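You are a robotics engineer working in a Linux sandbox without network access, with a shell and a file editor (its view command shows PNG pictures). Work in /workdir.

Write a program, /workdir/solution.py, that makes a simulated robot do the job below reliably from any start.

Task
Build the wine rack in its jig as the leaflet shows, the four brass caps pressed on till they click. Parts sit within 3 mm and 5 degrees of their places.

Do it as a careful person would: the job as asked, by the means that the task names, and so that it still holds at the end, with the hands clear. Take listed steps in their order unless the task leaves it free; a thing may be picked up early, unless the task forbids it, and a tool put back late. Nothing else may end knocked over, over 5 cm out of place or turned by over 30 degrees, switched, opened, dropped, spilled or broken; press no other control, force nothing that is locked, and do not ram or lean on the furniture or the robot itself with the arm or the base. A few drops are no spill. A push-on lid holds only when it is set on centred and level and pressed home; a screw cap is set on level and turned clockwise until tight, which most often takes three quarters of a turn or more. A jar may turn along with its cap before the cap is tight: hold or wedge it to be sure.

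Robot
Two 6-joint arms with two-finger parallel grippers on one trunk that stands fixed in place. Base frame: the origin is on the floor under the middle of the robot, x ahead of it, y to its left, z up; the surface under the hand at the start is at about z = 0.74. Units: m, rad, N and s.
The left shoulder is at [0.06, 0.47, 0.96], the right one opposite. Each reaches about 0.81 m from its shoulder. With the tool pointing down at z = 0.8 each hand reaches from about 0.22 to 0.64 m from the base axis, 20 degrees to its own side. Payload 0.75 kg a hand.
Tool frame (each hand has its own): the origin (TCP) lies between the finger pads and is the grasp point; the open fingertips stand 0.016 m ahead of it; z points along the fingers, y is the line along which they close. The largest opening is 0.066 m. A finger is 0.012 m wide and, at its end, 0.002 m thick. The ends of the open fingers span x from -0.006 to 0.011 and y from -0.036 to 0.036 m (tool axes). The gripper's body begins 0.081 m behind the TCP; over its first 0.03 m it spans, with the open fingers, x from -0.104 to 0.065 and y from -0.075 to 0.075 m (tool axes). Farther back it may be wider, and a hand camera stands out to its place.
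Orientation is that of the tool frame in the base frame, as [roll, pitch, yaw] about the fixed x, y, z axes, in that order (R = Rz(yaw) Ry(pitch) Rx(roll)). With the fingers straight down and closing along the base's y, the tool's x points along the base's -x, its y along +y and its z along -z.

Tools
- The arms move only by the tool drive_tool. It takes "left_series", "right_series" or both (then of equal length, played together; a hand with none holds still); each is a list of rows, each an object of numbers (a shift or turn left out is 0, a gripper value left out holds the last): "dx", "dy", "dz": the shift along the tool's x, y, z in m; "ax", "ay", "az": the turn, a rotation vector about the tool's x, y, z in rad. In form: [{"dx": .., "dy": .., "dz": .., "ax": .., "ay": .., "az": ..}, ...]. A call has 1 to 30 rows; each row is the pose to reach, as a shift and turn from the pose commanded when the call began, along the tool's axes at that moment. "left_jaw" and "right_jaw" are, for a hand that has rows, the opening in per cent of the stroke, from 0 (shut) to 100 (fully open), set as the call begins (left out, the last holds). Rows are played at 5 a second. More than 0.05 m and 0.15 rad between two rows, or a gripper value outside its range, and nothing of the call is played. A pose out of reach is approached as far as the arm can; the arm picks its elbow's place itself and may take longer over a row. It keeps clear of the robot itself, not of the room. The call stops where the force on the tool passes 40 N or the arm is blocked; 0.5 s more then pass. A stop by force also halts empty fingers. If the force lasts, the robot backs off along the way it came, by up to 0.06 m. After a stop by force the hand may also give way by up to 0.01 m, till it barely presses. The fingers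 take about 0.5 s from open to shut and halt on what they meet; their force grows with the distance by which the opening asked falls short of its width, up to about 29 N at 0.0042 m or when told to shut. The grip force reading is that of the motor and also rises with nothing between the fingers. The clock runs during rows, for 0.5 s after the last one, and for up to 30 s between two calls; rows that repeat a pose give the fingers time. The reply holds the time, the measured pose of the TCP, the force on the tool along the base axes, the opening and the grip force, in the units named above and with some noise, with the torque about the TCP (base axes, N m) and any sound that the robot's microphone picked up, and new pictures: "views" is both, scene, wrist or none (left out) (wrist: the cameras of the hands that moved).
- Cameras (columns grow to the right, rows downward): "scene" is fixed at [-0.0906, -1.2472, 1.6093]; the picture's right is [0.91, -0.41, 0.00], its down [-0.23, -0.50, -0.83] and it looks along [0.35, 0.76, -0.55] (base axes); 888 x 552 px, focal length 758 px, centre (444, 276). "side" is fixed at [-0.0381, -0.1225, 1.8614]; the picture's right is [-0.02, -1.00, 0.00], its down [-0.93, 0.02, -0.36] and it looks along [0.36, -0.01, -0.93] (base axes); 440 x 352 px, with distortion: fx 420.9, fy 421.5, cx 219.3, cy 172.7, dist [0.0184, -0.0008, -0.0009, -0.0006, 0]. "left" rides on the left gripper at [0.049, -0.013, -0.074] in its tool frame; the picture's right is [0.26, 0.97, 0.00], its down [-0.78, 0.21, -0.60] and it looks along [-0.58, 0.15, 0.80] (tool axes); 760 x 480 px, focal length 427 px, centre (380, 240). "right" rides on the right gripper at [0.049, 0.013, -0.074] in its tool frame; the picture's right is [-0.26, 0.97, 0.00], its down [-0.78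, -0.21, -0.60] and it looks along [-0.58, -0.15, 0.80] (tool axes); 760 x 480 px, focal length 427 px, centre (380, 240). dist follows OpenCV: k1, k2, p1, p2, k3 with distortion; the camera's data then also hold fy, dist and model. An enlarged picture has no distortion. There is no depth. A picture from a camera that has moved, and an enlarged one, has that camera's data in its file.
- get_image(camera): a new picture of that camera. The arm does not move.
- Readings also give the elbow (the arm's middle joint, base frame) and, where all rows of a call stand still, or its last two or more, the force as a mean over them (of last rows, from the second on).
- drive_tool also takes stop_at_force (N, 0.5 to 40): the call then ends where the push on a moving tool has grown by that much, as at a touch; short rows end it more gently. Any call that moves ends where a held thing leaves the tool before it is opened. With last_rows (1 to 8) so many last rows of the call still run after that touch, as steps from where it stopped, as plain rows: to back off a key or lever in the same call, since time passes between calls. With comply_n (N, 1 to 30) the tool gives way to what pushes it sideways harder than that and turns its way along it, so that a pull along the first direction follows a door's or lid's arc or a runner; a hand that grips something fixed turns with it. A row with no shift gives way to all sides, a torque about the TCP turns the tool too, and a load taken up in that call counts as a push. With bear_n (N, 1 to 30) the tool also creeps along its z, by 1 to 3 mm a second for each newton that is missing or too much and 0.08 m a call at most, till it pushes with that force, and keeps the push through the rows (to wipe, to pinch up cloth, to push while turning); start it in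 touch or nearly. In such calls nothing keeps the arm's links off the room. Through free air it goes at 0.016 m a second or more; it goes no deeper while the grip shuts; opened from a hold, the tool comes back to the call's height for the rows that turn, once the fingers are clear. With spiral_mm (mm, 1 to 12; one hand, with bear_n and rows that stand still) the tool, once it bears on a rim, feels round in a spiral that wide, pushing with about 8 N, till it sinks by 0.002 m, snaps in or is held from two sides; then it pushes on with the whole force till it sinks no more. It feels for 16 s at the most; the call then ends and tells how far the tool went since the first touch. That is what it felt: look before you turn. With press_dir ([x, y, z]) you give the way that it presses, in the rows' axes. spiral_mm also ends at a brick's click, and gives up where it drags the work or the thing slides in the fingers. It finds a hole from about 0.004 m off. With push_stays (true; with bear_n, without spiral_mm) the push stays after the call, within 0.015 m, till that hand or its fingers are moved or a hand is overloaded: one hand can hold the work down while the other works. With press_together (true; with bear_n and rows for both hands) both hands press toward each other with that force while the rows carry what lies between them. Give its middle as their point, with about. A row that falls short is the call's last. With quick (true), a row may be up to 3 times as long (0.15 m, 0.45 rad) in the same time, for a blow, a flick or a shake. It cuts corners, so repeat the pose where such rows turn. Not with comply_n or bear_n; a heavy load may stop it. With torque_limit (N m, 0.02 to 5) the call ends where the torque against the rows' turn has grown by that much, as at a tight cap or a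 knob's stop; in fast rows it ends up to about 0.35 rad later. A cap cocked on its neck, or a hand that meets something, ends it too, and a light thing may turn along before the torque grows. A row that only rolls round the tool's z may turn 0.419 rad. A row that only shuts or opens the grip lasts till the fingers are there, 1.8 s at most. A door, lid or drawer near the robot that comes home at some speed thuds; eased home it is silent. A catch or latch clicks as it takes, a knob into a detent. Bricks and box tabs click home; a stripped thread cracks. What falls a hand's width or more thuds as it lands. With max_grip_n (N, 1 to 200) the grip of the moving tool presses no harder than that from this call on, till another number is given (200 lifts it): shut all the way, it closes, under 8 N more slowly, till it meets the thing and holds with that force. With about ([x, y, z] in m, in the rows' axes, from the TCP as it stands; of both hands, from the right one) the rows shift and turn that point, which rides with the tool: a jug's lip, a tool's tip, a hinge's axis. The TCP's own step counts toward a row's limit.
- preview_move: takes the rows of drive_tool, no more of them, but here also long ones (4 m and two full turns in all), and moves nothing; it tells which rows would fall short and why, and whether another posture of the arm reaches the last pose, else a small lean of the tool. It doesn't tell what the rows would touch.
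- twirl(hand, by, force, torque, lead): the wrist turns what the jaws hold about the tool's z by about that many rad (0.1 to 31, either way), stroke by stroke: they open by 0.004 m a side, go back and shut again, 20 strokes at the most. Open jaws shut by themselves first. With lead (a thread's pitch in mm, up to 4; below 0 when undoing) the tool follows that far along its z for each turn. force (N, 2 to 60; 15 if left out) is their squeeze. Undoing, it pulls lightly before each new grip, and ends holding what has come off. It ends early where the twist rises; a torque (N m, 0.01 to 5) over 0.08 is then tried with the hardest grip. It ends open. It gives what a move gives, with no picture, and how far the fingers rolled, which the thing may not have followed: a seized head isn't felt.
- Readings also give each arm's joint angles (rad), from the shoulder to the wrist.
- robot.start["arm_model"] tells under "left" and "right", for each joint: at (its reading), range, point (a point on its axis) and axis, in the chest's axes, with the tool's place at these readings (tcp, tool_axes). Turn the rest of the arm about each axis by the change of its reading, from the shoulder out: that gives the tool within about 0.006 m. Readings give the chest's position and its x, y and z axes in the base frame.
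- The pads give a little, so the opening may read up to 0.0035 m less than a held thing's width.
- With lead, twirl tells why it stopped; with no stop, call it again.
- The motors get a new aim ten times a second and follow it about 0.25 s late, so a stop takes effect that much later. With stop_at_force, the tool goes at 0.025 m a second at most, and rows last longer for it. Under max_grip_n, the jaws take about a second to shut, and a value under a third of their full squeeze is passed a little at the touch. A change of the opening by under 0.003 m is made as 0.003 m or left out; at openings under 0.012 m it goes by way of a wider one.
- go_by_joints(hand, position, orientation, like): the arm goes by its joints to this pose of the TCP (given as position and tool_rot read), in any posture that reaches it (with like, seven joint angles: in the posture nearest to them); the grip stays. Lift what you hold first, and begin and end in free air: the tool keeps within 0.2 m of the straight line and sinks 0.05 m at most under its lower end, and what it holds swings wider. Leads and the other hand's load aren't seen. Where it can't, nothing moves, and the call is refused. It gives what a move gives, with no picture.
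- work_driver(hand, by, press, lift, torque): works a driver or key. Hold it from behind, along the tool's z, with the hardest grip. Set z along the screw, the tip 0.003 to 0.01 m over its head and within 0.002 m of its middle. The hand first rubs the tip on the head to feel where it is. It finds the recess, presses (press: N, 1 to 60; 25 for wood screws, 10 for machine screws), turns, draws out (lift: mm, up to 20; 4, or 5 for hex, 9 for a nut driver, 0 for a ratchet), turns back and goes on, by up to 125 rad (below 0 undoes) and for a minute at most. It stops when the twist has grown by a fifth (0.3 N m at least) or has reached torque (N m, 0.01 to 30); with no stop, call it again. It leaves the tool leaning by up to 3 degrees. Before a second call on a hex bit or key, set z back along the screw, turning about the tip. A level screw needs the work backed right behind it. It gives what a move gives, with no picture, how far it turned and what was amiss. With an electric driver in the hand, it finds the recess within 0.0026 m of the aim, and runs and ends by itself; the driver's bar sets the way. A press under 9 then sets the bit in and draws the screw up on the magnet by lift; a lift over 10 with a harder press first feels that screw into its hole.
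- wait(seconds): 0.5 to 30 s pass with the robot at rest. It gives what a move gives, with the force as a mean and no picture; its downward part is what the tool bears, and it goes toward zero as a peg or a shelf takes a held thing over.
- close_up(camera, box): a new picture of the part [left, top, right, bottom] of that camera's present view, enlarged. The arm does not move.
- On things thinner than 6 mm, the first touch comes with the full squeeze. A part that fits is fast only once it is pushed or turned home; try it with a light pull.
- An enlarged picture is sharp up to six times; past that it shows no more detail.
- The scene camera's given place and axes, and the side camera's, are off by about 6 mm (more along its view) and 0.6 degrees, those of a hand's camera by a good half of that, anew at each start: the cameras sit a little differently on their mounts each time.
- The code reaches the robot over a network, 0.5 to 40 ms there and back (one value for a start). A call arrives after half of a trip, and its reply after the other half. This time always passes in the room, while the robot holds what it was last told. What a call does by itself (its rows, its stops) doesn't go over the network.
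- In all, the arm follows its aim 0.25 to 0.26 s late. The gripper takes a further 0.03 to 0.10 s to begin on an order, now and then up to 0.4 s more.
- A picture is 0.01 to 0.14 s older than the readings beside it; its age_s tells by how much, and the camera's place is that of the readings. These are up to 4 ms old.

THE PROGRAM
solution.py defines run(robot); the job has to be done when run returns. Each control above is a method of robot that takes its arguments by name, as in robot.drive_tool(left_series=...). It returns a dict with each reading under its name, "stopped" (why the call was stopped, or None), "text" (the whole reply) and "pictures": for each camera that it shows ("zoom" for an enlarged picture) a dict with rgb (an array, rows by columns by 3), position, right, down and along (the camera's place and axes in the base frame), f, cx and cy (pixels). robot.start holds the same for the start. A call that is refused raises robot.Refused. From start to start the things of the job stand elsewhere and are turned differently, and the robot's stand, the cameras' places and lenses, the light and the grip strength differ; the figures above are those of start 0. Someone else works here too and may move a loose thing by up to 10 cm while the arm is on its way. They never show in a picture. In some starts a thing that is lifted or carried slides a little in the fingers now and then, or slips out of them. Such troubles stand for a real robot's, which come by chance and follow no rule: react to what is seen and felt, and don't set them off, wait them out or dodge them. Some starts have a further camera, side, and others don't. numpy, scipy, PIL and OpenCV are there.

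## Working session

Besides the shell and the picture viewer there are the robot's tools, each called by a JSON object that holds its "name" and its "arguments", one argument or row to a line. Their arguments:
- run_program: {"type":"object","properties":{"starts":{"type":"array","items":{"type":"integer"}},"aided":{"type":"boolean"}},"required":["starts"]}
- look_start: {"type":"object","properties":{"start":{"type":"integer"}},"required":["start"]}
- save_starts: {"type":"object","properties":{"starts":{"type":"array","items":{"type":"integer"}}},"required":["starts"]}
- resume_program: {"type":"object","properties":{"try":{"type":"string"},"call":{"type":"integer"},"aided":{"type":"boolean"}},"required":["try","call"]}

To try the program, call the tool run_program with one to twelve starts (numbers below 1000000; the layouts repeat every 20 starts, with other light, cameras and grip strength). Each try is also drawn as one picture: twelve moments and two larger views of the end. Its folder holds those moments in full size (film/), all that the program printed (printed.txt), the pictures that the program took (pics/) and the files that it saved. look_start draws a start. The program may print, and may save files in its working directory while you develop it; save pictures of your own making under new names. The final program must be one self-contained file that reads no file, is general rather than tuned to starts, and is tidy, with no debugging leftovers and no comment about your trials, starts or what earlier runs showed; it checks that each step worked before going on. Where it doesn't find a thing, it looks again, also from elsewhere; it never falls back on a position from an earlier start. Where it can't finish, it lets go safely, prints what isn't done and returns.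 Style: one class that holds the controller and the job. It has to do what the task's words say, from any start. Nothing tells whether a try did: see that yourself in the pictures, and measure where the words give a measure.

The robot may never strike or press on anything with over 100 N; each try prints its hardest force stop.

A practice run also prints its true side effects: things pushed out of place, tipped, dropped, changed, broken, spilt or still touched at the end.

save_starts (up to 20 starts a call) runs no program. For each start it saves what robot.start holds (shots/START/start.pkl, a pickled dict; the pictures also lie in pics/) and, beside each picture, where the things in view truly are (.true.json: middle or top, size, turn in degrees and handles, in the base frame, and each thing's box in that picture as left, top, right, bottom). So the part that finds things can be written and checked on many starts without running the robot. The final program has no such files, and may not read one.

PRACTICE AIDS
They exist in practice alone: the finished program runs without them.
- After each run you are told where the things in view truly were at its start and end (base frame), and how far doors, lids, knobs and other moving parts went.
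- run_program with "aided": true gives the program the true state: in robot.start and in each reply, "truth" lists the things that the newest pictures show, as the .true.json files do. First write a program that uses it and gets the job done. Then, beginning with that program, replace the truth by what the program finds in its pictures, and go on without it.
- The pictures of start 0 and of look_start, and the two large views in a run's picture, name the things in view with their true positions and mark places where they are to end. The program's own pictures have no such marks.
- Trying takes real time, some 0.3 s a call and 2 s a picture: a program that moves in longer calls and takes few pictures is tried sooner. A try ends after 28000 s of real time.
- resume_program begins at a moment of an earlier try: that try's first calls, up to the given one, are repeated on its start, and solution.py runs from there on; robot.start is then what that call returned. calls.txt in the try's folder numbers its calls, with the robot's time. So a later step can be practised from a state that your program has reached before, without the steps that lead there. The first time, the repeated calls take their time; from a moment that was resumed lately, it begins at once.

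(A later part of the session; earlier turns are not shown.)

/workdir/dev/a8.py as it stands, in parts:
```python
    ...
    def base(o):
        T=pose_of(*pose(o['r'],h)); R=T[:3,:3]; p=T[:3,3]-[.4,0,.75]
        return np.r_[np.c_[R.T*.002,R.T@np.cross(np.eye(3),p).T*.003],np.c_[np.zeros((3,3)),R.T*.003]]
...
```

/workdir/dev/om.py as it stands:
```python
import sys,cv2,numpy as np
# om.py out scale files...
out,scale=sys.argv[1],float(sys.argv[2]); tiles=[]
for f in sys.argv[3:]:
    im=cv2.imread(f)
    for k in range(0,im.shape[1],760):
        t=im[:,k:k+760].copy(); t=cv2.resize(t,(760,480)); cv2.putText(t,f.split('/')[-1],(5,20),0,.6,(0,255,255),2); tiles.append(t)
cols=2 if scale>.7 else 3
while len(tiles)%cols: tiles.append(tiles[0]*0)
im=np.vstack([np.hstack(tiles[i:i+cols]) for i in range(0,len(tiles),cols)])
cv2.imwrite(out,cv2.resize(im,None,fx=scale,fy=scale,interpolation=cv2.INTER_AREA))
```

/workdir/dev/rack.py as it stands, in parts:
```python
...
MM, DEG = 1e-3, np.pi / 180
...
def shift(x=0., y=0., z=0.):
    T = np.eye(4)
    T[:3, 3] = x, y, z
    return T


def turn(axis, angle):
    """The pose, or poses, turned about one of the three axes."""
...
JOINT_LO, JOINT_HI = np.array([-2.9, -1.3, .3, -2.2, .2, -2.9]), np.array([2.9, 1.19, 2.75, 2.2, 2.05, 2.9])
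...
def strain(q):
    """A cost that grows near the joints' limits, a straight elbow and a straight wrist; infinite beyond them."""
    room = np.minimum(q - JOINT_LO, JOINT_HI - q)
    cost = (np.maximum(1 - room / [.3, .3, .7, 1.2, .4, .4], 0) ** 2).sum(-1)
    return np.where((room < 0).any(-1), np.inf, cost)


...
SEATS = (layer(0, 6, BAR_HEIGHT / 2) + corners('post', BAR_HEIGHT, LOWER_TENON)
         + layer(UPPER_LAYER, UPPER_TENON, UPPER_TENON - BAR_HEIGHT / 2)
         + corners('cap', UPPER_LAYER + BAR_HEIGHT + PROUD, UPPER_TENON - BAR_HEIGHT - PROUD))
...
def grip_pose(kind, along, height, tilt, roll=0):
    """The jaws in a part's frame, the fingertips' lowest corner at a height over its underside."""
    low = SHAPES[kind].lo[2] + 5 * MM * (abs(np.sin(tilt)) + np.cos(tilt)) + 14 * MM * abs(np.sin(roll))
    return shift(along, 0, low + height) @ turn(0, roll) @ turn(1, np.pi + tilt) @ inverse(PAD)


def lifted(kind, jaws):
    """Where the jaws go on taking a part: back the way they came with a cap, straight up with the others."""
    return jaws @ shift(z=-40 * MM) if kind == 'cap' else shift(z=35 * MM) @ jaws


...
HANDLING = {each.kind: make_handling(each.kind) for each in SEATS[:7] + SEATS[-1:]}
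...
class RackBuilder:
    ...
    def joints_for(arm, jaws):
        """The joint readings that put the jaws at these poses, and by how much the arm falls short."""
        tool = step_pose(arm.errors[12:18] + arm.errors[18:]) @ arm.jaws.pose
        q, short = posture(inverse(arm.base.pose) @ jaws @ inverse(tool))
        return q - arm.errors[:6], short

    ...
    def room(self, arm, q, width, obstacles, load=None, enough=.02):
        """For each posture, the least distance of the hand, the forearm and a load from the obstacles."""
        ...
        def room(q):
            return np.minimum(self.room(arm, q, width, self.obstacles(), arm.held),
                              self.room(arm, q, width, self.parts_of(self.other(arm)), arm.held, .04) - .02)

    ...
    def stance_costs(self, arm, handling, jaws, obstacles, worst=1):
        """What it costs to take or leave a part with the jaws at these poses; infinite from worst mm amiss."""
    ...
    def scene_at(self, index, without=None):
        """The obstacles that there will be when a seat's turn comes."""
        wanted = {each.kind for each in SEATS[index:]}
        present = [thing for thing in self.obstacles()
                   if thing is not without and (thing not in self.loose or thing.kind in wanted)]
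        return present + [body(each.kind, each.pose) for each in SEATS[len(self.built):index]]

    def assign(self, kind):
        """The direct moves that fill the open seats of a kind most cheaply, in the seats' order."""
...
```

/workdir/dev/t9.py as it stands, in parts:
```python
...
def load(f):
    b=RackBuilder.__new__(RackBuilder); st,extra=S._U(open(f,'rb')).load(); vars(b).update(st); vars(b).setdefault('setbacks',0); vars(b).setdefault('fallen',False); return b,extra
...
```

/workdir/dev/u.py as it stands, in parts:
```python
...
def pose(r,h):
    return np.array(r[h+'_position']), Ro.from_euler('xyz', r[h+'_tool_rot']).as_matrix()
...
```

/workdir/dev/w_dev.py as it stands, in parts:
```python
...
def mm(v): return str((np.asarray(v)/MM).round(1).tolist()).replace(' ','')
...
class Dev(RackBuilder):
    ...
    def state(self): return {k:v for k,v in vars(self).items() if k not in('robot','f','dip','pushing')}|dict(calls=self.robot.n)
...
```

```bash
cd /workdir/dev; sed -n 1,197p src/b_shapes.py | grep -nE -A22 'def jig_shape|^BAR|^PALM|def hand_balls|def finger_shape' | cut -c1-130 | head -130; cat src/d_arms.py | sed -n 1,85p
```

```text
86:def jig_shape():
87-    loops = [oblong(0, 0, BOARD[0] / 2, BOARD[1] / 2, z) for z in (-BOARD[2], 0)]
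88-    pieces, edges = [(PLY, np.concatenate(loops))], block_edges(loops)
89-    for sx, sy in ((1, 1), (1, -1), (-1, 1), (-1, -1)):
90-        edges.append(hole_edges(3.5, 0, sx * 52, sy * 52, 1))
91-        for x, y, hx, hy in ((PITCH - 15.25, 76, 4.7, 10), (PITCH + 15.25, 76, 4.7, 10), (PITCH, 133, 12, 6.4)):
92-            loops = [oblong(sx * x, sy * y, hx - cut, hy - cut, z) for cut, z in ((0, 0), (0, 4), (2, 6))]
93-            pieces.append((STOP, np.concatenate(loops)))
94-            edges += block_edges(loops)
95-    return make_shape(pieces, edges)
96-
97-
98-def holder_shape():
99-    loops = [oblong(0, 0, HOLDER[0] / 2, HOLDER[1] / 2, z) for z in (-HOLDER[2], 0)]
100-    return make_shape([(PLY, np.concatenate(loops))], block_edges(loops))
101-
102-
103-def bar_shape(material, notches, holes):
104-    """A bar along x about its middle; notches are 1 for up and -1 for down."""
105-    end, side, top, half, bevel = BAR_LENGTH / 2, BAR_WIDTH / 2, BAR_HEIGHT / 2, NOTCH / 2, 1
106-    places = (-PITCH, 0, PITCH)
107-    profile = []
108-    for up in (-1, 1):
--
153:def finger_shape(side):
154-    """A finger in the tool's axes, the pad at its tip on the plane y = 0."""
155-    loops = [oblong(x, side * y, hx, hy, z) for x, y, hx, hy, z in FINGER]
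156-    profile = ((20, -36), (29, -47), (31.5, -55), (29, -62), (20, -70), (-22, -70), (-24, -55), (-19, -36))
157-    knuckle = [[x, side * y, z] for y in (4, 30) for x, z in profile]
158-    return make_shape([(ROBOT, np.concatenate(loops)), (ROBOT, np.array(knuckle))], block_edges(loops)[1:])
159-
160-
161-SHAPES = dict(jig=jig_shape(), holder=holder_shape(), post=post_shape(), cap=cap_shape(),
162-              rail=bar_shape(OAK, (1, 1, 1), True), cross=bar_shape(OAK, (-1, 1, -1), True),
163-              middle=bar_shape(DARK, (-1, 1, -1), False), key=bar_shape(DARK, (-1, -1, -1), False))
164:BARS = ('rail', 'cross', 'middle', 'key')
165:PALM = (((-27, -75, -110), (27, 75, -79)), ((-30, -30, -200), (30, 30, -110)),
166-        ((-106, -24, -138), (-30, 24, -78)), ((27, -26, -98), (65, 26, -66)))
167-
168-
169-def body(kind, pose, cov=None, parent=None):
170-    return Frame(pose, cov, SHAPES[kind], parent, kind)
171-
172-
173-def box_distance(points, lo, hi):
174-    x, y, z = [np.abs(points[..., k] - (lo[k] + hi[k]) / 2) - (hi[k] - lo[k]) / 2 for k in range(3)]
175-    outside = np.sqrt(np.maximum(x, 0) ** 2 + np.maximum(y, 0) ** 2 + np.maximum(z, 0) ** 2)
176-    return outside + np.minimum(np.maximum(np.maximum(x, y), z), 0)
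177-
178-
179-def clearance(points, radii, obstacles, enough=.02):
180-    """For each set of balls, the least distance from them to the obstacles, up to enough."""
181-    least = np.full(len(points), enough)
182-    for first in range(0, len(radii), 64):
183-        group, reach = points[:, first:first + 64], radii[first:first + 64]
184-        middle = group.mean(1)
185-        size = (np.linalg.norm(group - middle[:, None], axis=2) + reach).max(1)
186-        for obstacle in obstacles:
187-            back, shape = inverse(world(obstacle)), obstacle.shape
# ---------------------------------------------------------------- arm kinematics

UPPER_ARM, FOREARM, HAND = np.array([.05955, 0, .3]), .3, .2
JOINT_AXES = (2, 1, 1, 0, 1, 0)
REACH, STROKE = .6, .066
JOINT_LO, JOINT_HI = np.array([-2.9, -1.3, .3, -2.2, .2, -2.9]), np.array([2.9, 1.19, 2.75, 2.2, 2.05, 2.9])
# What the soft joints lose to weight and to friction (rad), as a constant and for each kg m that they bear.
SAG = np.array([[0, -4.6, -5, -.9, .2, .4], [0, -18.3, -6.2, -83, -53, 0]]) * 1e-3
FRICTION = np.array([[2.2, 10.1, 7.7, 3.1, 3.3, 3.6], [0, 11.2, 0, 0, 0, 0]]) * 1e-3
STIFFNESS = np.array([200, 280, 340, 60, 110, 60])
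# Deviations of what an arm's readings leave out: the joints' zeros, its stand, its tool, and a passing rest.
ARM_ERRORS = np.r_[np.array([1, 1, 1, 2, 2.5, 2.5]) * DEG, np.array([30, 30, 8]) * MM, np.array([.4, .4, 2]) * DEG,
                   [2 * MM] * 3, [1 * DEG] * 3, [.35 * MM] * 3, [.1 * DEG] * 3]


def links(q):
    """The frames of the six joints and of the tool in the shoulder's frame, for one posture or several."""
    q = np.asarray(q)
    offsets = (shift(), shift(), shift(*UPPER_ARM) @ turn(1, -np.pi / 2), shift(FOREARM), shift(), shift())
    frames = [shift()]
    for k, (offset, axis) in enumerate(zip(offsets, JOINT_AXES)):
        frames.append(frames[-1] @ offset @ turn(axis, q[..., k]))
    return frames[1:] + [frames[-1] @ shift(HAND) @ turn(1, np.pi / 2)]


def posture(T, reach=REACH):
    """Joint angles for tool poses in the shoulder's frame, and by how much the wrist falls short of them."""
    wrist = T[..., :3, 3] - HAND * T[..., :3, 2]
    wanted, height = np.hypot(wrist[..., 0], wrist[..., 1]), np.clip(wrist[..., 2], -.5, .5)
    out = np.clip(wanted, .05, np.sqrt(reach ** 2 - height ** 2))
    span, upper, lean = np.hypot(out, height), np.linalg.norm(UPPER_ARM), np.arctan2(out, height)
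    waist = np.arctan2(wrist[..., 1], wrist[..., 0])
    shoulder = (lean - np.arccos((upper ** 2 + span ** 2 - FOREARM ** 2) / (2 * upper * span))
                - np.arctan2(UPPER_ARM[0], UPPER_ARM[2]))
    elbow = lean + np.arccos((FOREARM ** 2 + span ** 2 - upper ** 2) / (2 * FOREARM * span)) - shoulder
    M = turn(1, np.pi / 2 - shoulder - elbow) @ turn(2, -waist) @ T @ turn(1, -np.pi / 2)
    q = np.stack([waist, shoulder, elbow, np.arctan2(M[..., 1, 0], -M[..., 2, 0]),
                  np.arccos(np.clip(M[..., 0, 0], -1, 1)), np.arctan2(M[..., 0, 1], M[..., 0, 2])], -1)
    return q, np.abs(wanted - out)


def rises(frames, point):
    """How fast a point of the arm rises with each joint."""
    return np.array([np.cross(T[:3, axis], point - T[:3, 3])[2] for T, axis in zip(frames, JOINT_AXES)])


def leads(q):
    """How far each joint's command must lie from where it is to go, going down and going up."""
    frames = links(q)
    moment = -(1.3 * rises(frames, frames[2][:3, 3]) * [1, 1, 0, 0, 0, 0] + .6 * rises(frames, frames[4][:3, 3])
               + rises(frames, carry(frames[6], [0, 0, -.11])))
    return SAG[0] + SAG[1] * moment + [[-1], [1]] * (FRICTION[0] + FRICTION[1] * np.abs(moment))


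def error_jacobian(q):
    """How a step of the tool, in its own axes, follows from the arm's errors (see ARM_ERRORS)."""
    *joints, tool = links(q)
    axes = np.array([T[:3, axis] for T, axis in zip(joints, JOINT_AXES)])
    levers = tool[:3, 3] - np.array([T[:3, 3] for T in joints])
    J = np.block([[np.cross(axes, levers).T, np.eye(3), np.cross(np.eye(3), tool[:3, 3]).T],
                  [axes.T, np.zeros((3, 3)), np.eye(3)]])
    return np.c_[np.kron(np.eye(2), tool[:3, :3].T) @ J, np.eye(6), np.eye(6)]


def strain(q):
    """A cost that grows near the joints' limits, a straight elbow and a straight wrist; infinite beyond them."""
    room = np.minimum(q - JOINT_LO, JOINT_HI - q)
    cost = (np.maximum(1 - room / [.3, .3, .7, 1.2, .4, .4], 0) ** 2).sum(-1)
    return np.where((room < 0).any(-1), np.inf, cost)


def percent(width):
    return float(np.clip(width / STROKE * 100, 0, 100))


def hand_balls(width):
    """Balls that cover the hand at an opening, in the tool's axes: centres and radii."""
    tip = np.array([[x, y, z] for s in (0, 1) for t in (0, 1)
                    for x, y, z in (((-16, 18)[s], (6, 22)[t], -34), ((-1.2, 10.3)[s], 3 * t, 13))])
    finger = np.r_[skin(tip, 8), skin(box((-20, 6, -66), (30, 27, -42)), 16)] * MM + [0, width / 2, 0]
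    palm = np.concatenate([skin(box(np.add(lo, 6), np.subtract(hi, 6)), 20) for lo, hi in PALM]) * MM
    finger_radii = np.interp(finger[:, 2], [-.04, 0], [3 * MM, 0])
    return np.r_[finger, finger * [1, -1, 1], palm], np.r_[finger_radii, finger_radii, np.full(len(palm), 12 * MM)]
```

```bash
cd /workdir/dev; cat > t21.py <<'E'
from t9 import *
import glob,re
rows=[]
for d in sorted(glob.glob('../runs/02[0-9]_start*')):
    fs=sorted(glob.glob(d+'/state*.pkl'),key=lambda f:int(re.findall(r'state(\d+)',f)[0]))
    if not fs: continue
    try: b,_=load(fs[0])
    except Exception as e: print(d,e); continue
    L,R=[a.base.pose[:3,3] for a in b.arms]
    dl=np.linalg.norm(L-[.104,.068,0]); dr=np.linalg.norm(R-[.104,-.068,0])
    rows.append((min(dl,dr),d,mm(L),mm(R),dl,dr))
for r in sorted(rows): print(r[1][8:],r[2],r[3],round(r[4]*1e3),round(r[5]*1e3))
E
python3 t21.py
```

```text
020_start26 [-361.2,606.3,209.0] [-359.6,-333.9,208.0] 741 573
024_start45 [-360.9,603.1,209.2] [-359.7,-333.6,210.2] 739 574
020_start25 [-360.2,604.5,210.1] [-358.3,-336.7,210.0] 740 574
024_start40 [-346.7,606.0,209.0] [-358.6,-337.3,209.6] 732 575
024_start46 [-360.7,607.2,212.7] [-358.6,-336.2,212.0] 743 575
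027_start60 [-345.1,605.8,207.9] [-361.8,-336.9,209.2] 731 577
024_start49 [-365.5,557.2,199.5] [-349.6,-388.1,204.3] 707 592
021_start29 [-364.1,553.8,208.8] [-352.4,-386.2,209.8] 706 595
021_start27 [-364.6,553.3,209.0] [-359.4,-380.4,208.4] 706 596
024_start47 [-364.7,553.5,213.0] [-357.9,-383.1,211.6] 708 598
026_start41 [-425.9,553.2,212.1] [-396.4,-387.3,211.5] 749 630
020_start21 [-427.5,552.9,209.3] [-396.8,-388.1,209.7] 749 630
021_start23 [-402.0,556.5,207.2] [-395.7,-388.8,211.7] 733 630
024_start41 [-424.1,557.6,210.5] [-394.9,-389.0,215.3] 750 631
024_start43 [-404.2,555.5,212.3] [-400.6,-386.4,209.5] 735 632
027_start61 [-423.4,556.7,210.9] [-396.5,-392.6,212.3] 749 633
024_start42 [-353.7,451.9,210.2] [-353.6,-480.9,211.6] 633 652
027_start53 [-400.2,554.1,214.5] [-401.4,-388.6,209.7] 732 634
027_start52 [-411.3,558.5,209.2] [-404.7,-385.1,207.4] 742 634
024_start33 [-400.0,554.7,212.8] [-402.1,-386.9,211.6] 732 635
020_start33 [-399.4,553.9,213.8] [-402.3,-387.2,211.6] 732 635
021_start33 [-399.5,555.5,214.7] [-402.5,-387.5,211.3] 733 635
021_start22 [-355.2,454.0,208.6] [-352.0,-482.6,212.7] 635 652
027_start51 [-409.5,555.5,209.6] [-405.5,-386.4,207.9] 738 636
020_start32 [-414.5,558.8,210.8] [-404.5,-385.8,212.0] 744 636
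024_start19 [-403.7,556.9,213.7] [-410.4,-384.7,200.7] 737 637
021_start19 [-404.7,556.6,212.2] [-410.8,-385.1,200.7] 737 637
020_start19 [-404.0,557.4,213.4] [-411.9,-383.9,201.1] 737 637
020_start37 [-361.2,451.5,207.5] [-352.8,-484.4,214.5] 638 654
020_start31 [-409.9,554.8,209.0] [-406.0,-386.8,212.0] 738 638
021_start38 [-417.3,555.1,211.6] [-410.7,-383.0,206.3] 744 638
024_start44 [-407.3,554.7,210.8] [-407.9,-386.7,208.1] 737 638
027_start59 [-404.4,557.2,210.6] [-406.7,-386.9,211.4] 736 638
021_start39 [-405.1,556.9,213.6] [-409.2,-385.4,207.7] 737 638
020_start24 [-407.7,555.3,210.6] [-406.6,-387.3,212.5] 737 639
024_start48 [-404.1,555.6,206.6] [-409.4,-386.0,208.3] 734 639
027_start58 [-415.6,555.8,207.4] [-411.9,-382.8,207.3] 742 639
027_start57 [-360.5,451.5,213.1] [-352.6,-485.4,211.3] 639 654
020_start18 [-415.7,555.3,211.1] [-410.4,-384.2,210.0] 743 639
021_start28 [-406.9,555.7,213.9] [-408.6,-387.1,210.9] 738 640
020_start35 [-396.6,555.7,210.9] [-412.5,-386.0,210.2] 730 642
027_start55 [-387.7,574.6,217.6] [-414.7,-402.0,208.4] 739 651
021_start36 [-405.4,455.9,208.5] [-405.5,-483.5,208.6] 673 690
021_start30 [-406.4,455.0,209.1] [-402.6,-482.8,207.1] 674 687
027_start54 [-407.3,454.6,207.7] [-398.8,-482.1,207.5] 674 684
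027_start56 [-407.5,454.7,208.2] [-404.9,-484.7,208.8] 674 690
023_start36 [-406.3,456.2,210.7] [-405.8,-483.7,211.9] 675 691
020_start36 [-408.0,455.6,209.7] [-405.4,-483.7,206.8] 676 689
027_start50 [-407.5,456.5,210.5] [-403.1,-484.5,209.1] 676 689
021_start34 [-407.7,456.2,213.6] [-398.3,-482.6,213.3] 677 685
```

```bash
cd /workdir/dev; cat > t22.py <<'E'
from t9 import *
b,_=load('../runs/027_start56/state76.pkl')
h=HANDLING['rail']
obs=b.scene_at(0)
for arm in b.arms:
  print(arm.name, np.degrees(arm.errors[:6]).round(1), mm(arm.errors[12:15]),np.degrees(arm.errors[15:18]).round(1))
  for turned in h.turns:
   for along in (-68,-60,-52,-44,-36,36,44,52,60,68):
    line=''
    for tilt in (-54,-48,-42,-36,-30,-24,24,30,36,42,48,54):
      for z in (3,):
        g=grip_pose('rail',along*MM,z*MM,tilt*DEG)
        jaws=SEATS[0].pose@turned@g
        st=np.array([lifted('rail',jaws)]+[jaws@shift(z=-s*h.back) for s in (0,.5,1)])
        q,short=b.joints_for(arm,st)
        if short.max()>0: line+='      s%3d'%(short.max()*1e3); continue
        rooms=[(b.room(arm,q[1:],h.opening,[o],enough=5*MM).min(),getattr(o,'kind',None) or 'w') for o in obs]
        r,k=min(rooms)
        line+=' %3.1f/%3.0f%s'%(strain(q).max(),r*1e3,k[:2].ljust(2))
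    if '/' in line: print('%4d'%along,line)
E
python3 t22.py
```

```text
left [-0.5 -0.1  0.  -1.2 -0.6 -3.4] [2.5,-2.0,1.5] [ 0.1  0.5 -0.5]
  36       s205      s191      s176      s161      s145      s128      s  9 inf/-12po inf/-12po 1.1/-12po 1.0/-15mi inf/-23w 
  44       s199      s185      s170      s155      s139      s123      s  5 inf/-12po 1.1/-12po 0.9/-12po 0.9/-16mi 0.9/-23w 
  52       s193      s179      s164      s149      s133      s117      s  0 1.3/-12po 0.9/-12po 0.8/-12po 0.8/-16mi 0.8/-23w 
  60       s187      s173      s158      s143      s128      s111 inf/-12po 1.0/-12po 0.8/-12po 0.7/-12po 0.7/-16mi 0.7/-23w 
  68       s181      s167      s153      s137      s122      s106 1.3/-12po 0.8/-12po 0.6/-12po 0.6/-12po 0.6/-16mi 0.7/-23w 
 -68  0.7/-12po 0.6/-12po 0.6/-12po 0.7/-12po 1.0/-12po inf/-12po      s111      s127      s142      s157      s171      s185
 -60  0.7/-12po 0.7/-12po 0.7/-12po 0.9/-12po 1.2/-12po      s  1      s116      s132      s148      s163      s177      s191
 -52  0.8/-12po 0.8/-12po 0.8/-12po 1.0/-12po inf/-12po      s  5      s122      s138      s154      s169      s183      s197
 -44  0.9/-12po 0.9/-12po 1.0/-12po inf/-12po inf/-12po      s  9      s128      s144      s160      s175      s189      s203
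 -36  inf/-12po 1.1/-12po inf/-12po inf/-12po      s  3      s 13      s133      s150      s166      s181      s196      s210
right [-0.5  0.2  0.1 -1.6 -0.2 -0.1] [-0.3,-3.0,-2.2] [ 0.5  0.1 -0. ]
 -68  0.9/ -3mi 0.9/ -1ji 1.0/ -1ji inf/ -1ji inf/ -1ji      s 10      s131      s148      s164      s179      s194      s209
 -60  1.0/ -2mi 1.0/  2ji inf/  3ji inf/  3ji      s  3      s 14      s137      s154      s170      s186      s201      s215
 -52  inf/ -2mi inf/  5ji inf/  5ji inf/  5ca      s  7      s 19      s143      s160      s176      s192      s207      s221
 -44  inf/ -2ji inf/  5ji inf/  5ji      s  2      s 12      s 23      s149      s166      s182      s198      s213      s227
 -36  inf/ -3ji inf/  5ji inf/  5ji      s  6      s 16      s 28      s155      s172      s188      s204      s219      s234
  36       s229      s215      s199      s183      s166      s149      s 23      s 12      s  3 inf/ -3mi inf/ -8w  inf/-23w 
  44       s223      s208      s193      s177      s161      s143      s 19      s  8 inf/  5ji inf/ -3mi inf/ -8w  inf/-23w 
  52       s217      s202      s187      s171      s155      s138      s 14      s  3 inf/  5ji inf/ -3mi inf/ -8w  inf/-23w 
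  60       s211      s196      s181      s165      s149      s132      s 10 inf/  2ji inf/  2ji 1.1/ -4mi 1.0/ -8w  1.1/-23w 
  68       s204      s190      s175      s159      s143      s126      s  5 inf/ -1ji 1.1/ -1ji 0.9/ -4mi 0.9/ -8w  0.9/-23w 
```

```bash
cd /workdir/dev; grep -nE -B8 -A8 "'  dip|dip" w_dev.py | cut -c1-170 | head -60; python3 - <<'E'
import pickle,glob
import numpy as np
s=pickle.load(open(glob.glob('/workdir/shots/*/start.pkl')[0],'rb'))
print(s['arm_model']['right']['range'])
best=[]
for d in sorted(glob.glob('/workdir/runs/027_start5[046]'))+sorted(glob.glob('/workdir/runs/02[0-3]_start3[046]')):
    try: A=pickle.load(open(d+'/all.pkl','rb'))
    except Exception as e: print(d,e); continue
    q=np.array([[r[4]['left_joint angles'][1],r[4]['right_joint angles'][1]] for r in A if r[4] and 'left_joint angles' in r[4]])
    print(d,q.max(0))
E
```

```text
24-def mm(v): return str((np.asarray(v)/MM).round(1).tolist()).replace(' ','')
25-def overlay(view,things):
26-    im=np.ascontiguousarray(view.rgb[...,::-1].astype(np.uint8))
27-    s=samples(view,things,things,5)
28-    for p,k in zip(s.pixel,s.thing): cv2.circle(im,(int(round(p[0]*16)),int(round(p[1]*16))),8,(255,0,255) if things[k].parent else (255,255,0),-1,cv2.LINE_AA,4)
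29-    return im
30-class Dev(RackBuilder):
31-    def log(self,*a): print('%d %.0f'%(self.robot.n,self.robot.t),*a,file=self.f,flush=True)
32:    def state(self): return {k:v for k,v in vars(self).items() if k not in('robot','f','dip','pushing')}|dict(calls=self.robot.n)
33-    def save(self,name,extra=None):
34-        with open(name,'wb') as f: _P(f).dump((self.state(),extra))
35-    def shows(self,views,part,result):
36-        k=self.things().index(part); self.note+=' [sup %.2f part %d,%d/%d fill %.2f]'%(result.support,result.found[:,k].sum(),result.crisp[:,k].sum(),result.due[:,k].s
37-        return super().shows(views,part,result)
38-    def observe(self,views,part=None,thorough=False):
39-        e=[v.arm.hand.pose for v in views]; t=time.process_time(); self.note=''
40-        if KEEP and part: self.save('obs%d.pkl'%self.robot.n,([Record(**{**vars(v),'chance':None,'rgb':cv2.imencode('.jpg',v.rgb.astype(np.uint8),[1,97])[1]}) for v in
--
46-        if part: d=pose_step(inverse(p)@mover.pose); out.append('part %s %s'%(mm(d[:3]),(d[3:]/DEG).round(1).tolist()))
47-        self.log('  obs',ok,*out,self.note,'%.1fs'%(time.process_time()-t))
48-        ims=[cv2.resize(overlay(v,self.things()),(760,480)) for v in views]
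49-        cv2.imwrite('o%04d.jpg'%self.robot.n,np.hstack(ims),[1,85])
50-        return ok
51-    def settle(self,arm,goal,*a):
52-        n=self.robot.n; ok=super().settle(arm,goal,*a); m=self.miss(arm,goal); self.log('  settle',ok,self.robot.n-n,mm(m[[0,-1]])); return ok
53-    def enter(self,arm,goal,target,watcher):
54:        self.dip=lambda:self.log('  dip',mm(self.miss(arm,goal(target.depth))[[0,-1]]))
55:        self.dip()
56:        ok=super().enter(arm,goal,target,watcher); del self.dip; self.log(' enter',ok,mm(self.miss(arm,goal(target.depth))[[0,-1]])); return ok
57-    def drive(self,arm,path,learning=False,**k):
58-        q0,f0=arm.q.copy(),arm.leads.copy()
59-        r=super().drive(arm,path,learning,**k)
60-        self.robot.drives.append((self.robot.n,arm.name,q0,np.array(path),f0,arm.q.copy(),learning,bool(arm.held),None if arm.aim is None else arm.aim.copy()))
61:        if hasattr(self,'dip'): self.dip()
62-        return r
63-    def lower(self,arm,goal,watcher):
64-        ok=super().lower(arm,goal,watcher); self.log(' lower',ok,mm(self.miss(arm,goal(0))[[0,-1]])); return ok
65-    def release(self,arm,target,watcher):
66-        p=arm.held; ok=super().release(arm,target,watcher); self.log(' release',ok,mm(p.pose[:3,3]-target.pose[:3,3])); return ok
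67-    def post_watcher(self,arm,marks,postures):
68-        t=time.process_time(); ok=super().post_watcher(arm,marks,postures); self.log(' watcher',ok,mm(world(arm.camera)[:3,3]-marks.mean(0)),'%.1fs'%(time.process_time
69-    def travel(self,arm,postures,width=None):
[[-3.05433, 3.05433], [-1.81514, 1.22173], [0.0, 0.0], [0.03491, 3.10669], [-3.05433, 3.05433], [-1.8326, 2.19911], [-3.05433, 3.05433]]
/workdir/runs/027_start50 [1.086 1.183]
/workdir/runs/027_start54 [1.122 1.171]
/workdir/runs/027_start56 [0.74  1.201]
/workdir/runs/020_start36 [1.012 1.173]
/workdir/runs/021_start30 [1.196 1.178]
/workdir/runs/021_start34 [1.115 1.161]
/workdir/runs/021_start36 [1.114 1.192]
/workdir/runs/023_start36 [1.143 1.061]
```

```bash
cd /workdir/dev; grep -h 'PLAN 0 rail' ../runs/02*_start{30,34,36,50,54}/dbg.txt | cut -c1-120; ls ../runs/027_start51 | grep state | tr '\n' ' '; cat > t23.py <<'E'
from t9 import *
for n in (55,68,91,743,791):
    b,_=load('../runs/027_start51/state%d.pkl'%n)
    print(n,[(mm(p.pose[:3,3])) for p in b.loose if p.kind=='cap'],b.handy)
    if n in (55,68,91):
        for m in b.assign('cap'): print('   ',mm(m.part.pose[:3,3]),mm(m.target.pose[:3,3]),m.arm.name,round(m.cost,2))
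E
python3 t23.py; python3 om.py m1.png 0.8 ../runs/027_start51/o0059.jpg ../runs/027_start51/o0755.jpg ../runs/027_start51/o0761.jpg ../runs/027_start51/o0791.jpg
```

```text
74 126 PLAN 0 rail right cost 1.4 tilt 36 roll 0 at [52.0,0.0,1.0] from [-73.4,-293.5,1.0] to [104.0,0.0,9.0] 5.4s
54 69 PLAN 0 rail right cost 1.5 tilt 36 roll 0 at [-52.0,0.0,1.0] from [-67.8,-321.3,0.8] to [104.0,0.0,9.0] 5.4s
62 112 PLAN 0 rail right cost 1.6 tilt 36 roll 0 at [-52.0,0.0,1.0] from [-78.7,-383.9,0.9] to [104.0,0.0,9.0] 5.4s
75 129 PLAN 0 rail right cost 1.6 tilt 36 roll 0 at [-52.0,0.0,1.0] from [-78.6,-383.9,1.0] to [104.0,0.0,9.0] 5.3s
73 133 PLAN 0 rail right cost 1.8 tilt -42 roll 0 at [52.0,-0.0,1.1] from [-73.0,-295.0,0.8] to [104.0,0.0,9.0] 7.2s
94 181 PLAN 0 rail right cost 1.8 tilt -42 roll 0 at [52.0,-0.0,1.1] from [-73.1,-293.0,1.0] to [104.0,0.0,9.0] 4.1s
54 75 PLAN 0 rail right cost 1.7 tilt -42 roll 0 at [-52.0,0.0,1.1] from [-67.6,-321.2,0.9] to [104.0,0.0,9.0] 6.5s
state123.pkl state151.pkl state181.pkl state210.pkl state245.pkl state277.pkl state301.pkl state336.pkl state368.pkl state398.pkl state433.pkl state469.pkl state499.pkl state530.pkl state55.pkl state562.pkl state605.pkl state639.pkl state671.pkl state68.pkl state708.pkl state743.pkl state791.pkl state840.pkl state886.pkl state91.pkl 55 ['[183.6,-83.8,-8.0]', '[181.3,-130.4,-8.0]', '[196.6,-200.9,-8.0]', '[152.7,-16.0,-8.0]'] set()
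    [196.6,-200.9,-8.0] [-104.0,-104.0,143.0] right 0.18
    [181.3,-130.4,-8.0] [-104.0,104.0,143.0] right 0.36
    [183.6,-83.8,-8.0] [104.0,-104.0,143.0] left inf
    [152.7,-16.0,-8.0] [104.0,104.0,143.0] left inf
68 ['[181.4,-130.5,-8.0]', '[196.4,-201.7,-8.0]', '[152.9,-15.9,-8.0]', '[226.9,-14.9,-8.0]'] set()
    [196.4,-201.7,-8.0] [-104.0,-104.0,143.0] right 0.17
    [181.4,-130.5,-8.0] [-104.0,104.0,143.0] right 0.36
    [152.9,-15.9,-8.0] [104.0,-104.0,143.0] left inf
    [226.9,-14.9,-8.0] [104.0,104.0,143.0] left inf
91 ['[181.6,-130.5,-8.0]', '[196.9,-202.4,-8.0]', '[226.9,-14.9,-8.0]', '[104.7,-171.6,-8.0]'] set()
    [104.7,-171.6,-8.0] [-104.0,-104.0,143.0] right 0.03
    [196.9,-202.4,-8.0] [-104.0,104.0,143.0] right 0.18
    [181.6,-130.5,-8.0] [104.0,-104.0,143.0] right 0.37
    [226.9,-14.9,-8.0] [104.0,104.0,143.0] left inf
743 ['[226.7,-14.7,-8.2]'] {'rail', 'key', 'middle', 'cross'}
791 ['[226.6,-14.7,-8.1]'] {'rail', 'key', 'middle', 'cross'}
```

View /workdir/runs/027_start51/film.png

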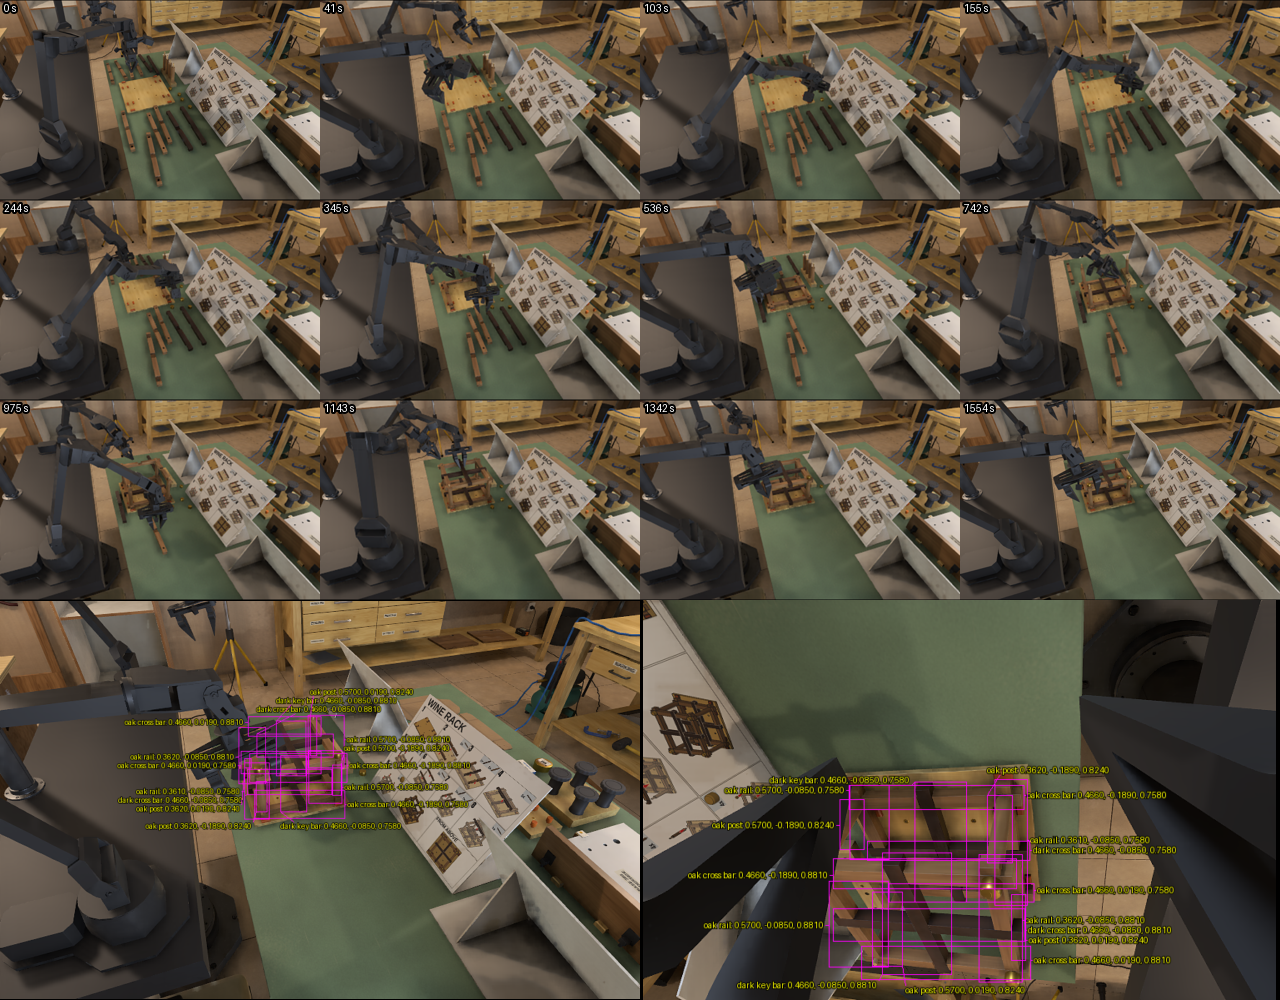

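```bash
cd /workdir/dev; cat > t24.py <<'E'
from t9 import *
for n in (68,91,277,743):
    b,_=load('../runs/027_start51/state%d.pkl'%n)
    cap=[p for p in b.loose if p.kind=='cap' and p.pose[0,3]>.22][0]
    arm=b.arms[1]; h=HANDLING['cap']; obs=b.scene_at(len(b.built),cap)
    print(n,'dist',np.linalg.norm((cap.pose[:3,3]-arm.base.pose[:3,3])[:2]),np.degrees(arm.errors[:6]).round(1),mm(arm.errors[12:15]),mm(arm.jaws.pose[:3,3]),[mm(k.pose[:2,3]) for k in b.keep_out])
    for hi in (1.19,1.215):
      S.JOINT_HI[1]=hi
      for short in (0,3):
        rows=[]
        for yaw in range(-180,180,5):
          for tilt in range(-66,67,3):
            for z in (2,4,6):
                rows.append((yaw,tilt,z))
        rows=np.array(rows)
        g=np.array([turn(2,y*DEG)@grip_pose('cap',0,z*MM,t*DEG)@shift(z=-short*MM) for y,t,z in rows])
        jaws=shift(*cap.pose[:3,3])@g
        free=b.stance_costs(arm,h,jaws,())
        ok=np.isfinite(free)
        c=b.stance_costs(arm,h,jaws[ok],obs,15) if ok.any() else np.array([np.inf])
        print('  ',hi,short,ok.sum(),[(tuple(rows[ok][k].tolist()),round(c[k],2)) for k in np.argsort(c)[:4]] if ok.any() else '')
E
python3 t24.py; grep -hE 'LOSE|take False' ../runs/02[0-7]_start*/dbg.txt | cut -c1-80 | awk '{print $3,$4,$5}' | sort | uniq -c | sort -rn | head -50
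```

```text
68 dist 0.7336426093757182 [-0.7 -0.5  0.5  1.4 -1.   0.1] [-1.2,0.1,1.5] [0.6,0.2,-3.0] ['[165.0,-700.0]', '[235.0,-500.0]', '[230.0,-380.0]', '[225.0,-220.0]', '[250.0,-60.0]']
   1.19 0 600 [((-180, 45, 6), np.float64(inf)), ((-180, 48, 2), np.float64(inf)), ((-180, 48, 4), np.float64(inf)), ((-180, 48, 6), np.float64(inf))]
   1.19 3 626 [((40, -54, 6), np.float64(2.83)), ((40, -54, 4), np.float64(3.87)), ((20, -54, 6), np.float64(4.32)), ((40, -57, 6), np.float64(7.21))]
   1.215 0 665 [((40, -51, 6), np.float64(1.6)), ((40, -54, 6), np.float64(3.4)), ((20, -54, 6), np.float64(4.59)), ((40, -54, 4), np.float64(4.73))]
   1.215 3 696 [((40, -51, 6), np.float64(1.43)), ((35, -48, 6), np.float64(1.5)), ((35, -48, 4), np.float64(1.54)), ((40, -51, 4), np.float64(1.59))]
91 dist 0.7339057285807293 [-0.7 -0.3  0.4  1.4 -1.1  0. ] [-1.5,-0.5,1.9] [0.6,0.2,-3.0] ['[165.0,-700.0]', '[235.0,-500.0]', '[230.0,-380.0]', '[225.0,-220.0]', '[250.0,-60.0]']
   1.19 0 596 [((-180, 45, 6), np.float64(inf)), ((-180, 48, 2), np.float64(inf)), ((-180, 48, 4), np.float64(inf)), ((-180, 48, 6), np.float64(inf))]
   1.19 3 618 [((40, -54, 6), np.float64(2.85)), ((20, -54, 6), np.float64(4.34)), ((40, -57, 6), np.float64(7.23)), ((20, -57, 6), np.float64(7.27))]
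   1.215 0 651 [((40, -51, 6), np.float64(1.62)), ((40, -54, 6), np.float64(3.42)), ((20, -54, 6), np.float64(4.72)), ((40, -54, 4), np.float64(4.75))]
   1.215 3 694 [((40, -51, 6), np.float64(1.44)), ((35, -48, 6), np.float64(1.52)), ((35, -48, 4), np.float64(1.55)), ((40, -51, 4), np.float64(1.61))]
277 dist 0.7336958843254159 [-0.7 -0.6  0.5  1.4 -1.1  0. ] [-1.8,-0.4,2.7] [0.6,0.2,-3.0] ['[165.0,-700.0]', '[235.0,-500.0]', '[230.0,-380.0]', '[225.0,-220.0]', '[250.0,-60.0]']
   1.19 0 600 [((40, -60, 6), np.float64(36.83)), ((55, -51, 6), np.float64(inf)), ((55, -48, 2), np.float64(inf)), ((55, -48, 4), np.float64(inf))]
   1.19 3 627 [((40, -54, 6), np.float64(5.58)), ((40, -54, 4), np.float64(7.07)), ((40, -57, 6), np.float64(14.19)), ((20, -54, 6), np.float64(14.77))]
   1.215 0 664 [((40, -51, 6), np.float64(1.85)), ((40, -51, 4), np.float64(2.54)), ((30, -48, 6), np.float64(2.58)), ((40, -54, 6), np.float64(5.36))]
   1.215 3 704 [((40, -48, 6), np.float64(1.37)), ((45, -51, 6), np.float64(1.39)), ((35, -48, 6), np.float64(1.48)), ((35, -48, 4), np.float64(1.56))]
743 dist 0.7345310174747294 [-0.7 -0.3  0.4  1.4 -1.1  0. ] [-1.8,-0.3,3.1] [0.6,0.2,-3.0] ['[165.0,-700.0]', '[235.0,-500.0]', '[230.0,-380.0]', '[225.0,-220.0]', '[250.0,-60.0]']
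   1.19 0 598 [((-180, 45, 6), np.float64(inf)), ((-180, 48, 2), np.float64(inf)), ((-180, 48, 4), np.float64(inf)), ((-180, 48, 6), np.float64(inf))]
   1.19 3 619 [((40, -54, 6), np.float64(45.47)), ((40, -54, 4), np.float64(46.41)), ((20, -54, 6), np.float64(50.07)), ((-145, 48, 6), np.float64(51.34))]
   1.215 0 658 [((40, -57, 6), np.float64(48.9)), ((40, -57, 4), np.float64(54.69)), ((60, -57, 4), np.float64(inf)), ((60, -57, 6), np.float64(inf))]
   1.215 3 694 [((40, -54, 6), np.float64(45.32)), ((40, -54, 4), np.float64(46.25)), ((40, -51, 2), np.float64(49.74)), ((20, -54, 6), np.float64(49.91))]
     62 take False width
      2 LOSE cap [209.4,-35.3,-8.0]
      1 LOSE rail [-75.3,-323.0,0.2]
      1 LOSE rail [-73.5,-295.1,34.7]
      1 LOSE rail [-173.0,-348.0,0.8]
      1 LOSE rail [-150.7,-285.4,36.2]
      1 LOSE rail [-150.4,288.1,0.9]
      1 LOSE rail [-149.2,-345.3,0.7]
      1 LOSE rail [-133.1,317.6,36.7]
      1 LOSE rail [-104.1,270.7,1.1]
      1 LOSE middle [95.3,271.7,0.5]
      1 LOSE middle [94.6,-276.9,0.4]
      1 LOSE middle [82.8,291.6,36.9]
      1 LOSE middle [82.0,288.6,36.7]
      1 LOSE middle [80.7,297.3,168.6]
      1 LOSE middle [79.1,-295.7,0.4]
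      1 LOSE middle [76.4,263.1,139.9]
      1 LOSE middle [71.8,-319.0,36.3]
      1 LOSE middle [221.6,326.2,37.4]
      1 LOSE middle [116.9,283.8,2.8]
      1 LOSE middle [109.3,274.3,9.9]
      1 LOSE middle [0.1,0.4,166.9]
      1 LOSE middle [-203.6,73.5,0.9]
      1 LOSE middle [-1.9,0.6,157.7]
      1 LOSE key [184.6,-352.0,37.4]
      1 LOSE key [144.7,-313.5,188.1]
      1 LOSE key [138.2,308.0,-0.8]
      1 LOSE key [123.8,-302.0,36.0]
      1 LOSE key [123.5,-301.6,-0.1]
      1 LOSE key [1.1,1.6,11.4]
      1 LOSE key [-160.4,-652.3,5.2]
      1 LOSE cross [29.9,271.3,36.0]
      1 LOSE cross [27.9,-265.5,42.5]
      1 LOSE cross [27.4,271.6,0.6]
      1 LOSE cross [15.3,291.3,0.4]
      1 LOSE cross [-18.5,316.1,36.2]
      1 LOSE cap [209.3,-35.1,-8.0]
      1 LOSE cap [209.2,-35.2,-8.0]
      1 LOSE cap [209.2,-35.0,-8.0]
      1 LOSE cap [203.6,-124.6,-8.4]
      1 LOSE cap [203.2,-124.3,-8.0]
      1 LOSE cap [184.9,-37.1,-8.0]
      1 LOSE cap [183.8,-83.9,-8.0]
      1 LOSE cap [183.6,-83.8,-8.0]
      1 LOSE cap [170.1,-35.6,-8.0]
      1 LOSE cap [111.0,-159.4,-8.0]
      1 LOSE cap [110.8,-158.6,-8.0]
      1 LOSE cap [110.8,-158.4,-8.0]
      1 LOSE cap [110.7,-170.8,5.8]
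      1 LOSE cap [110.7,-159.1,-8.0]
```

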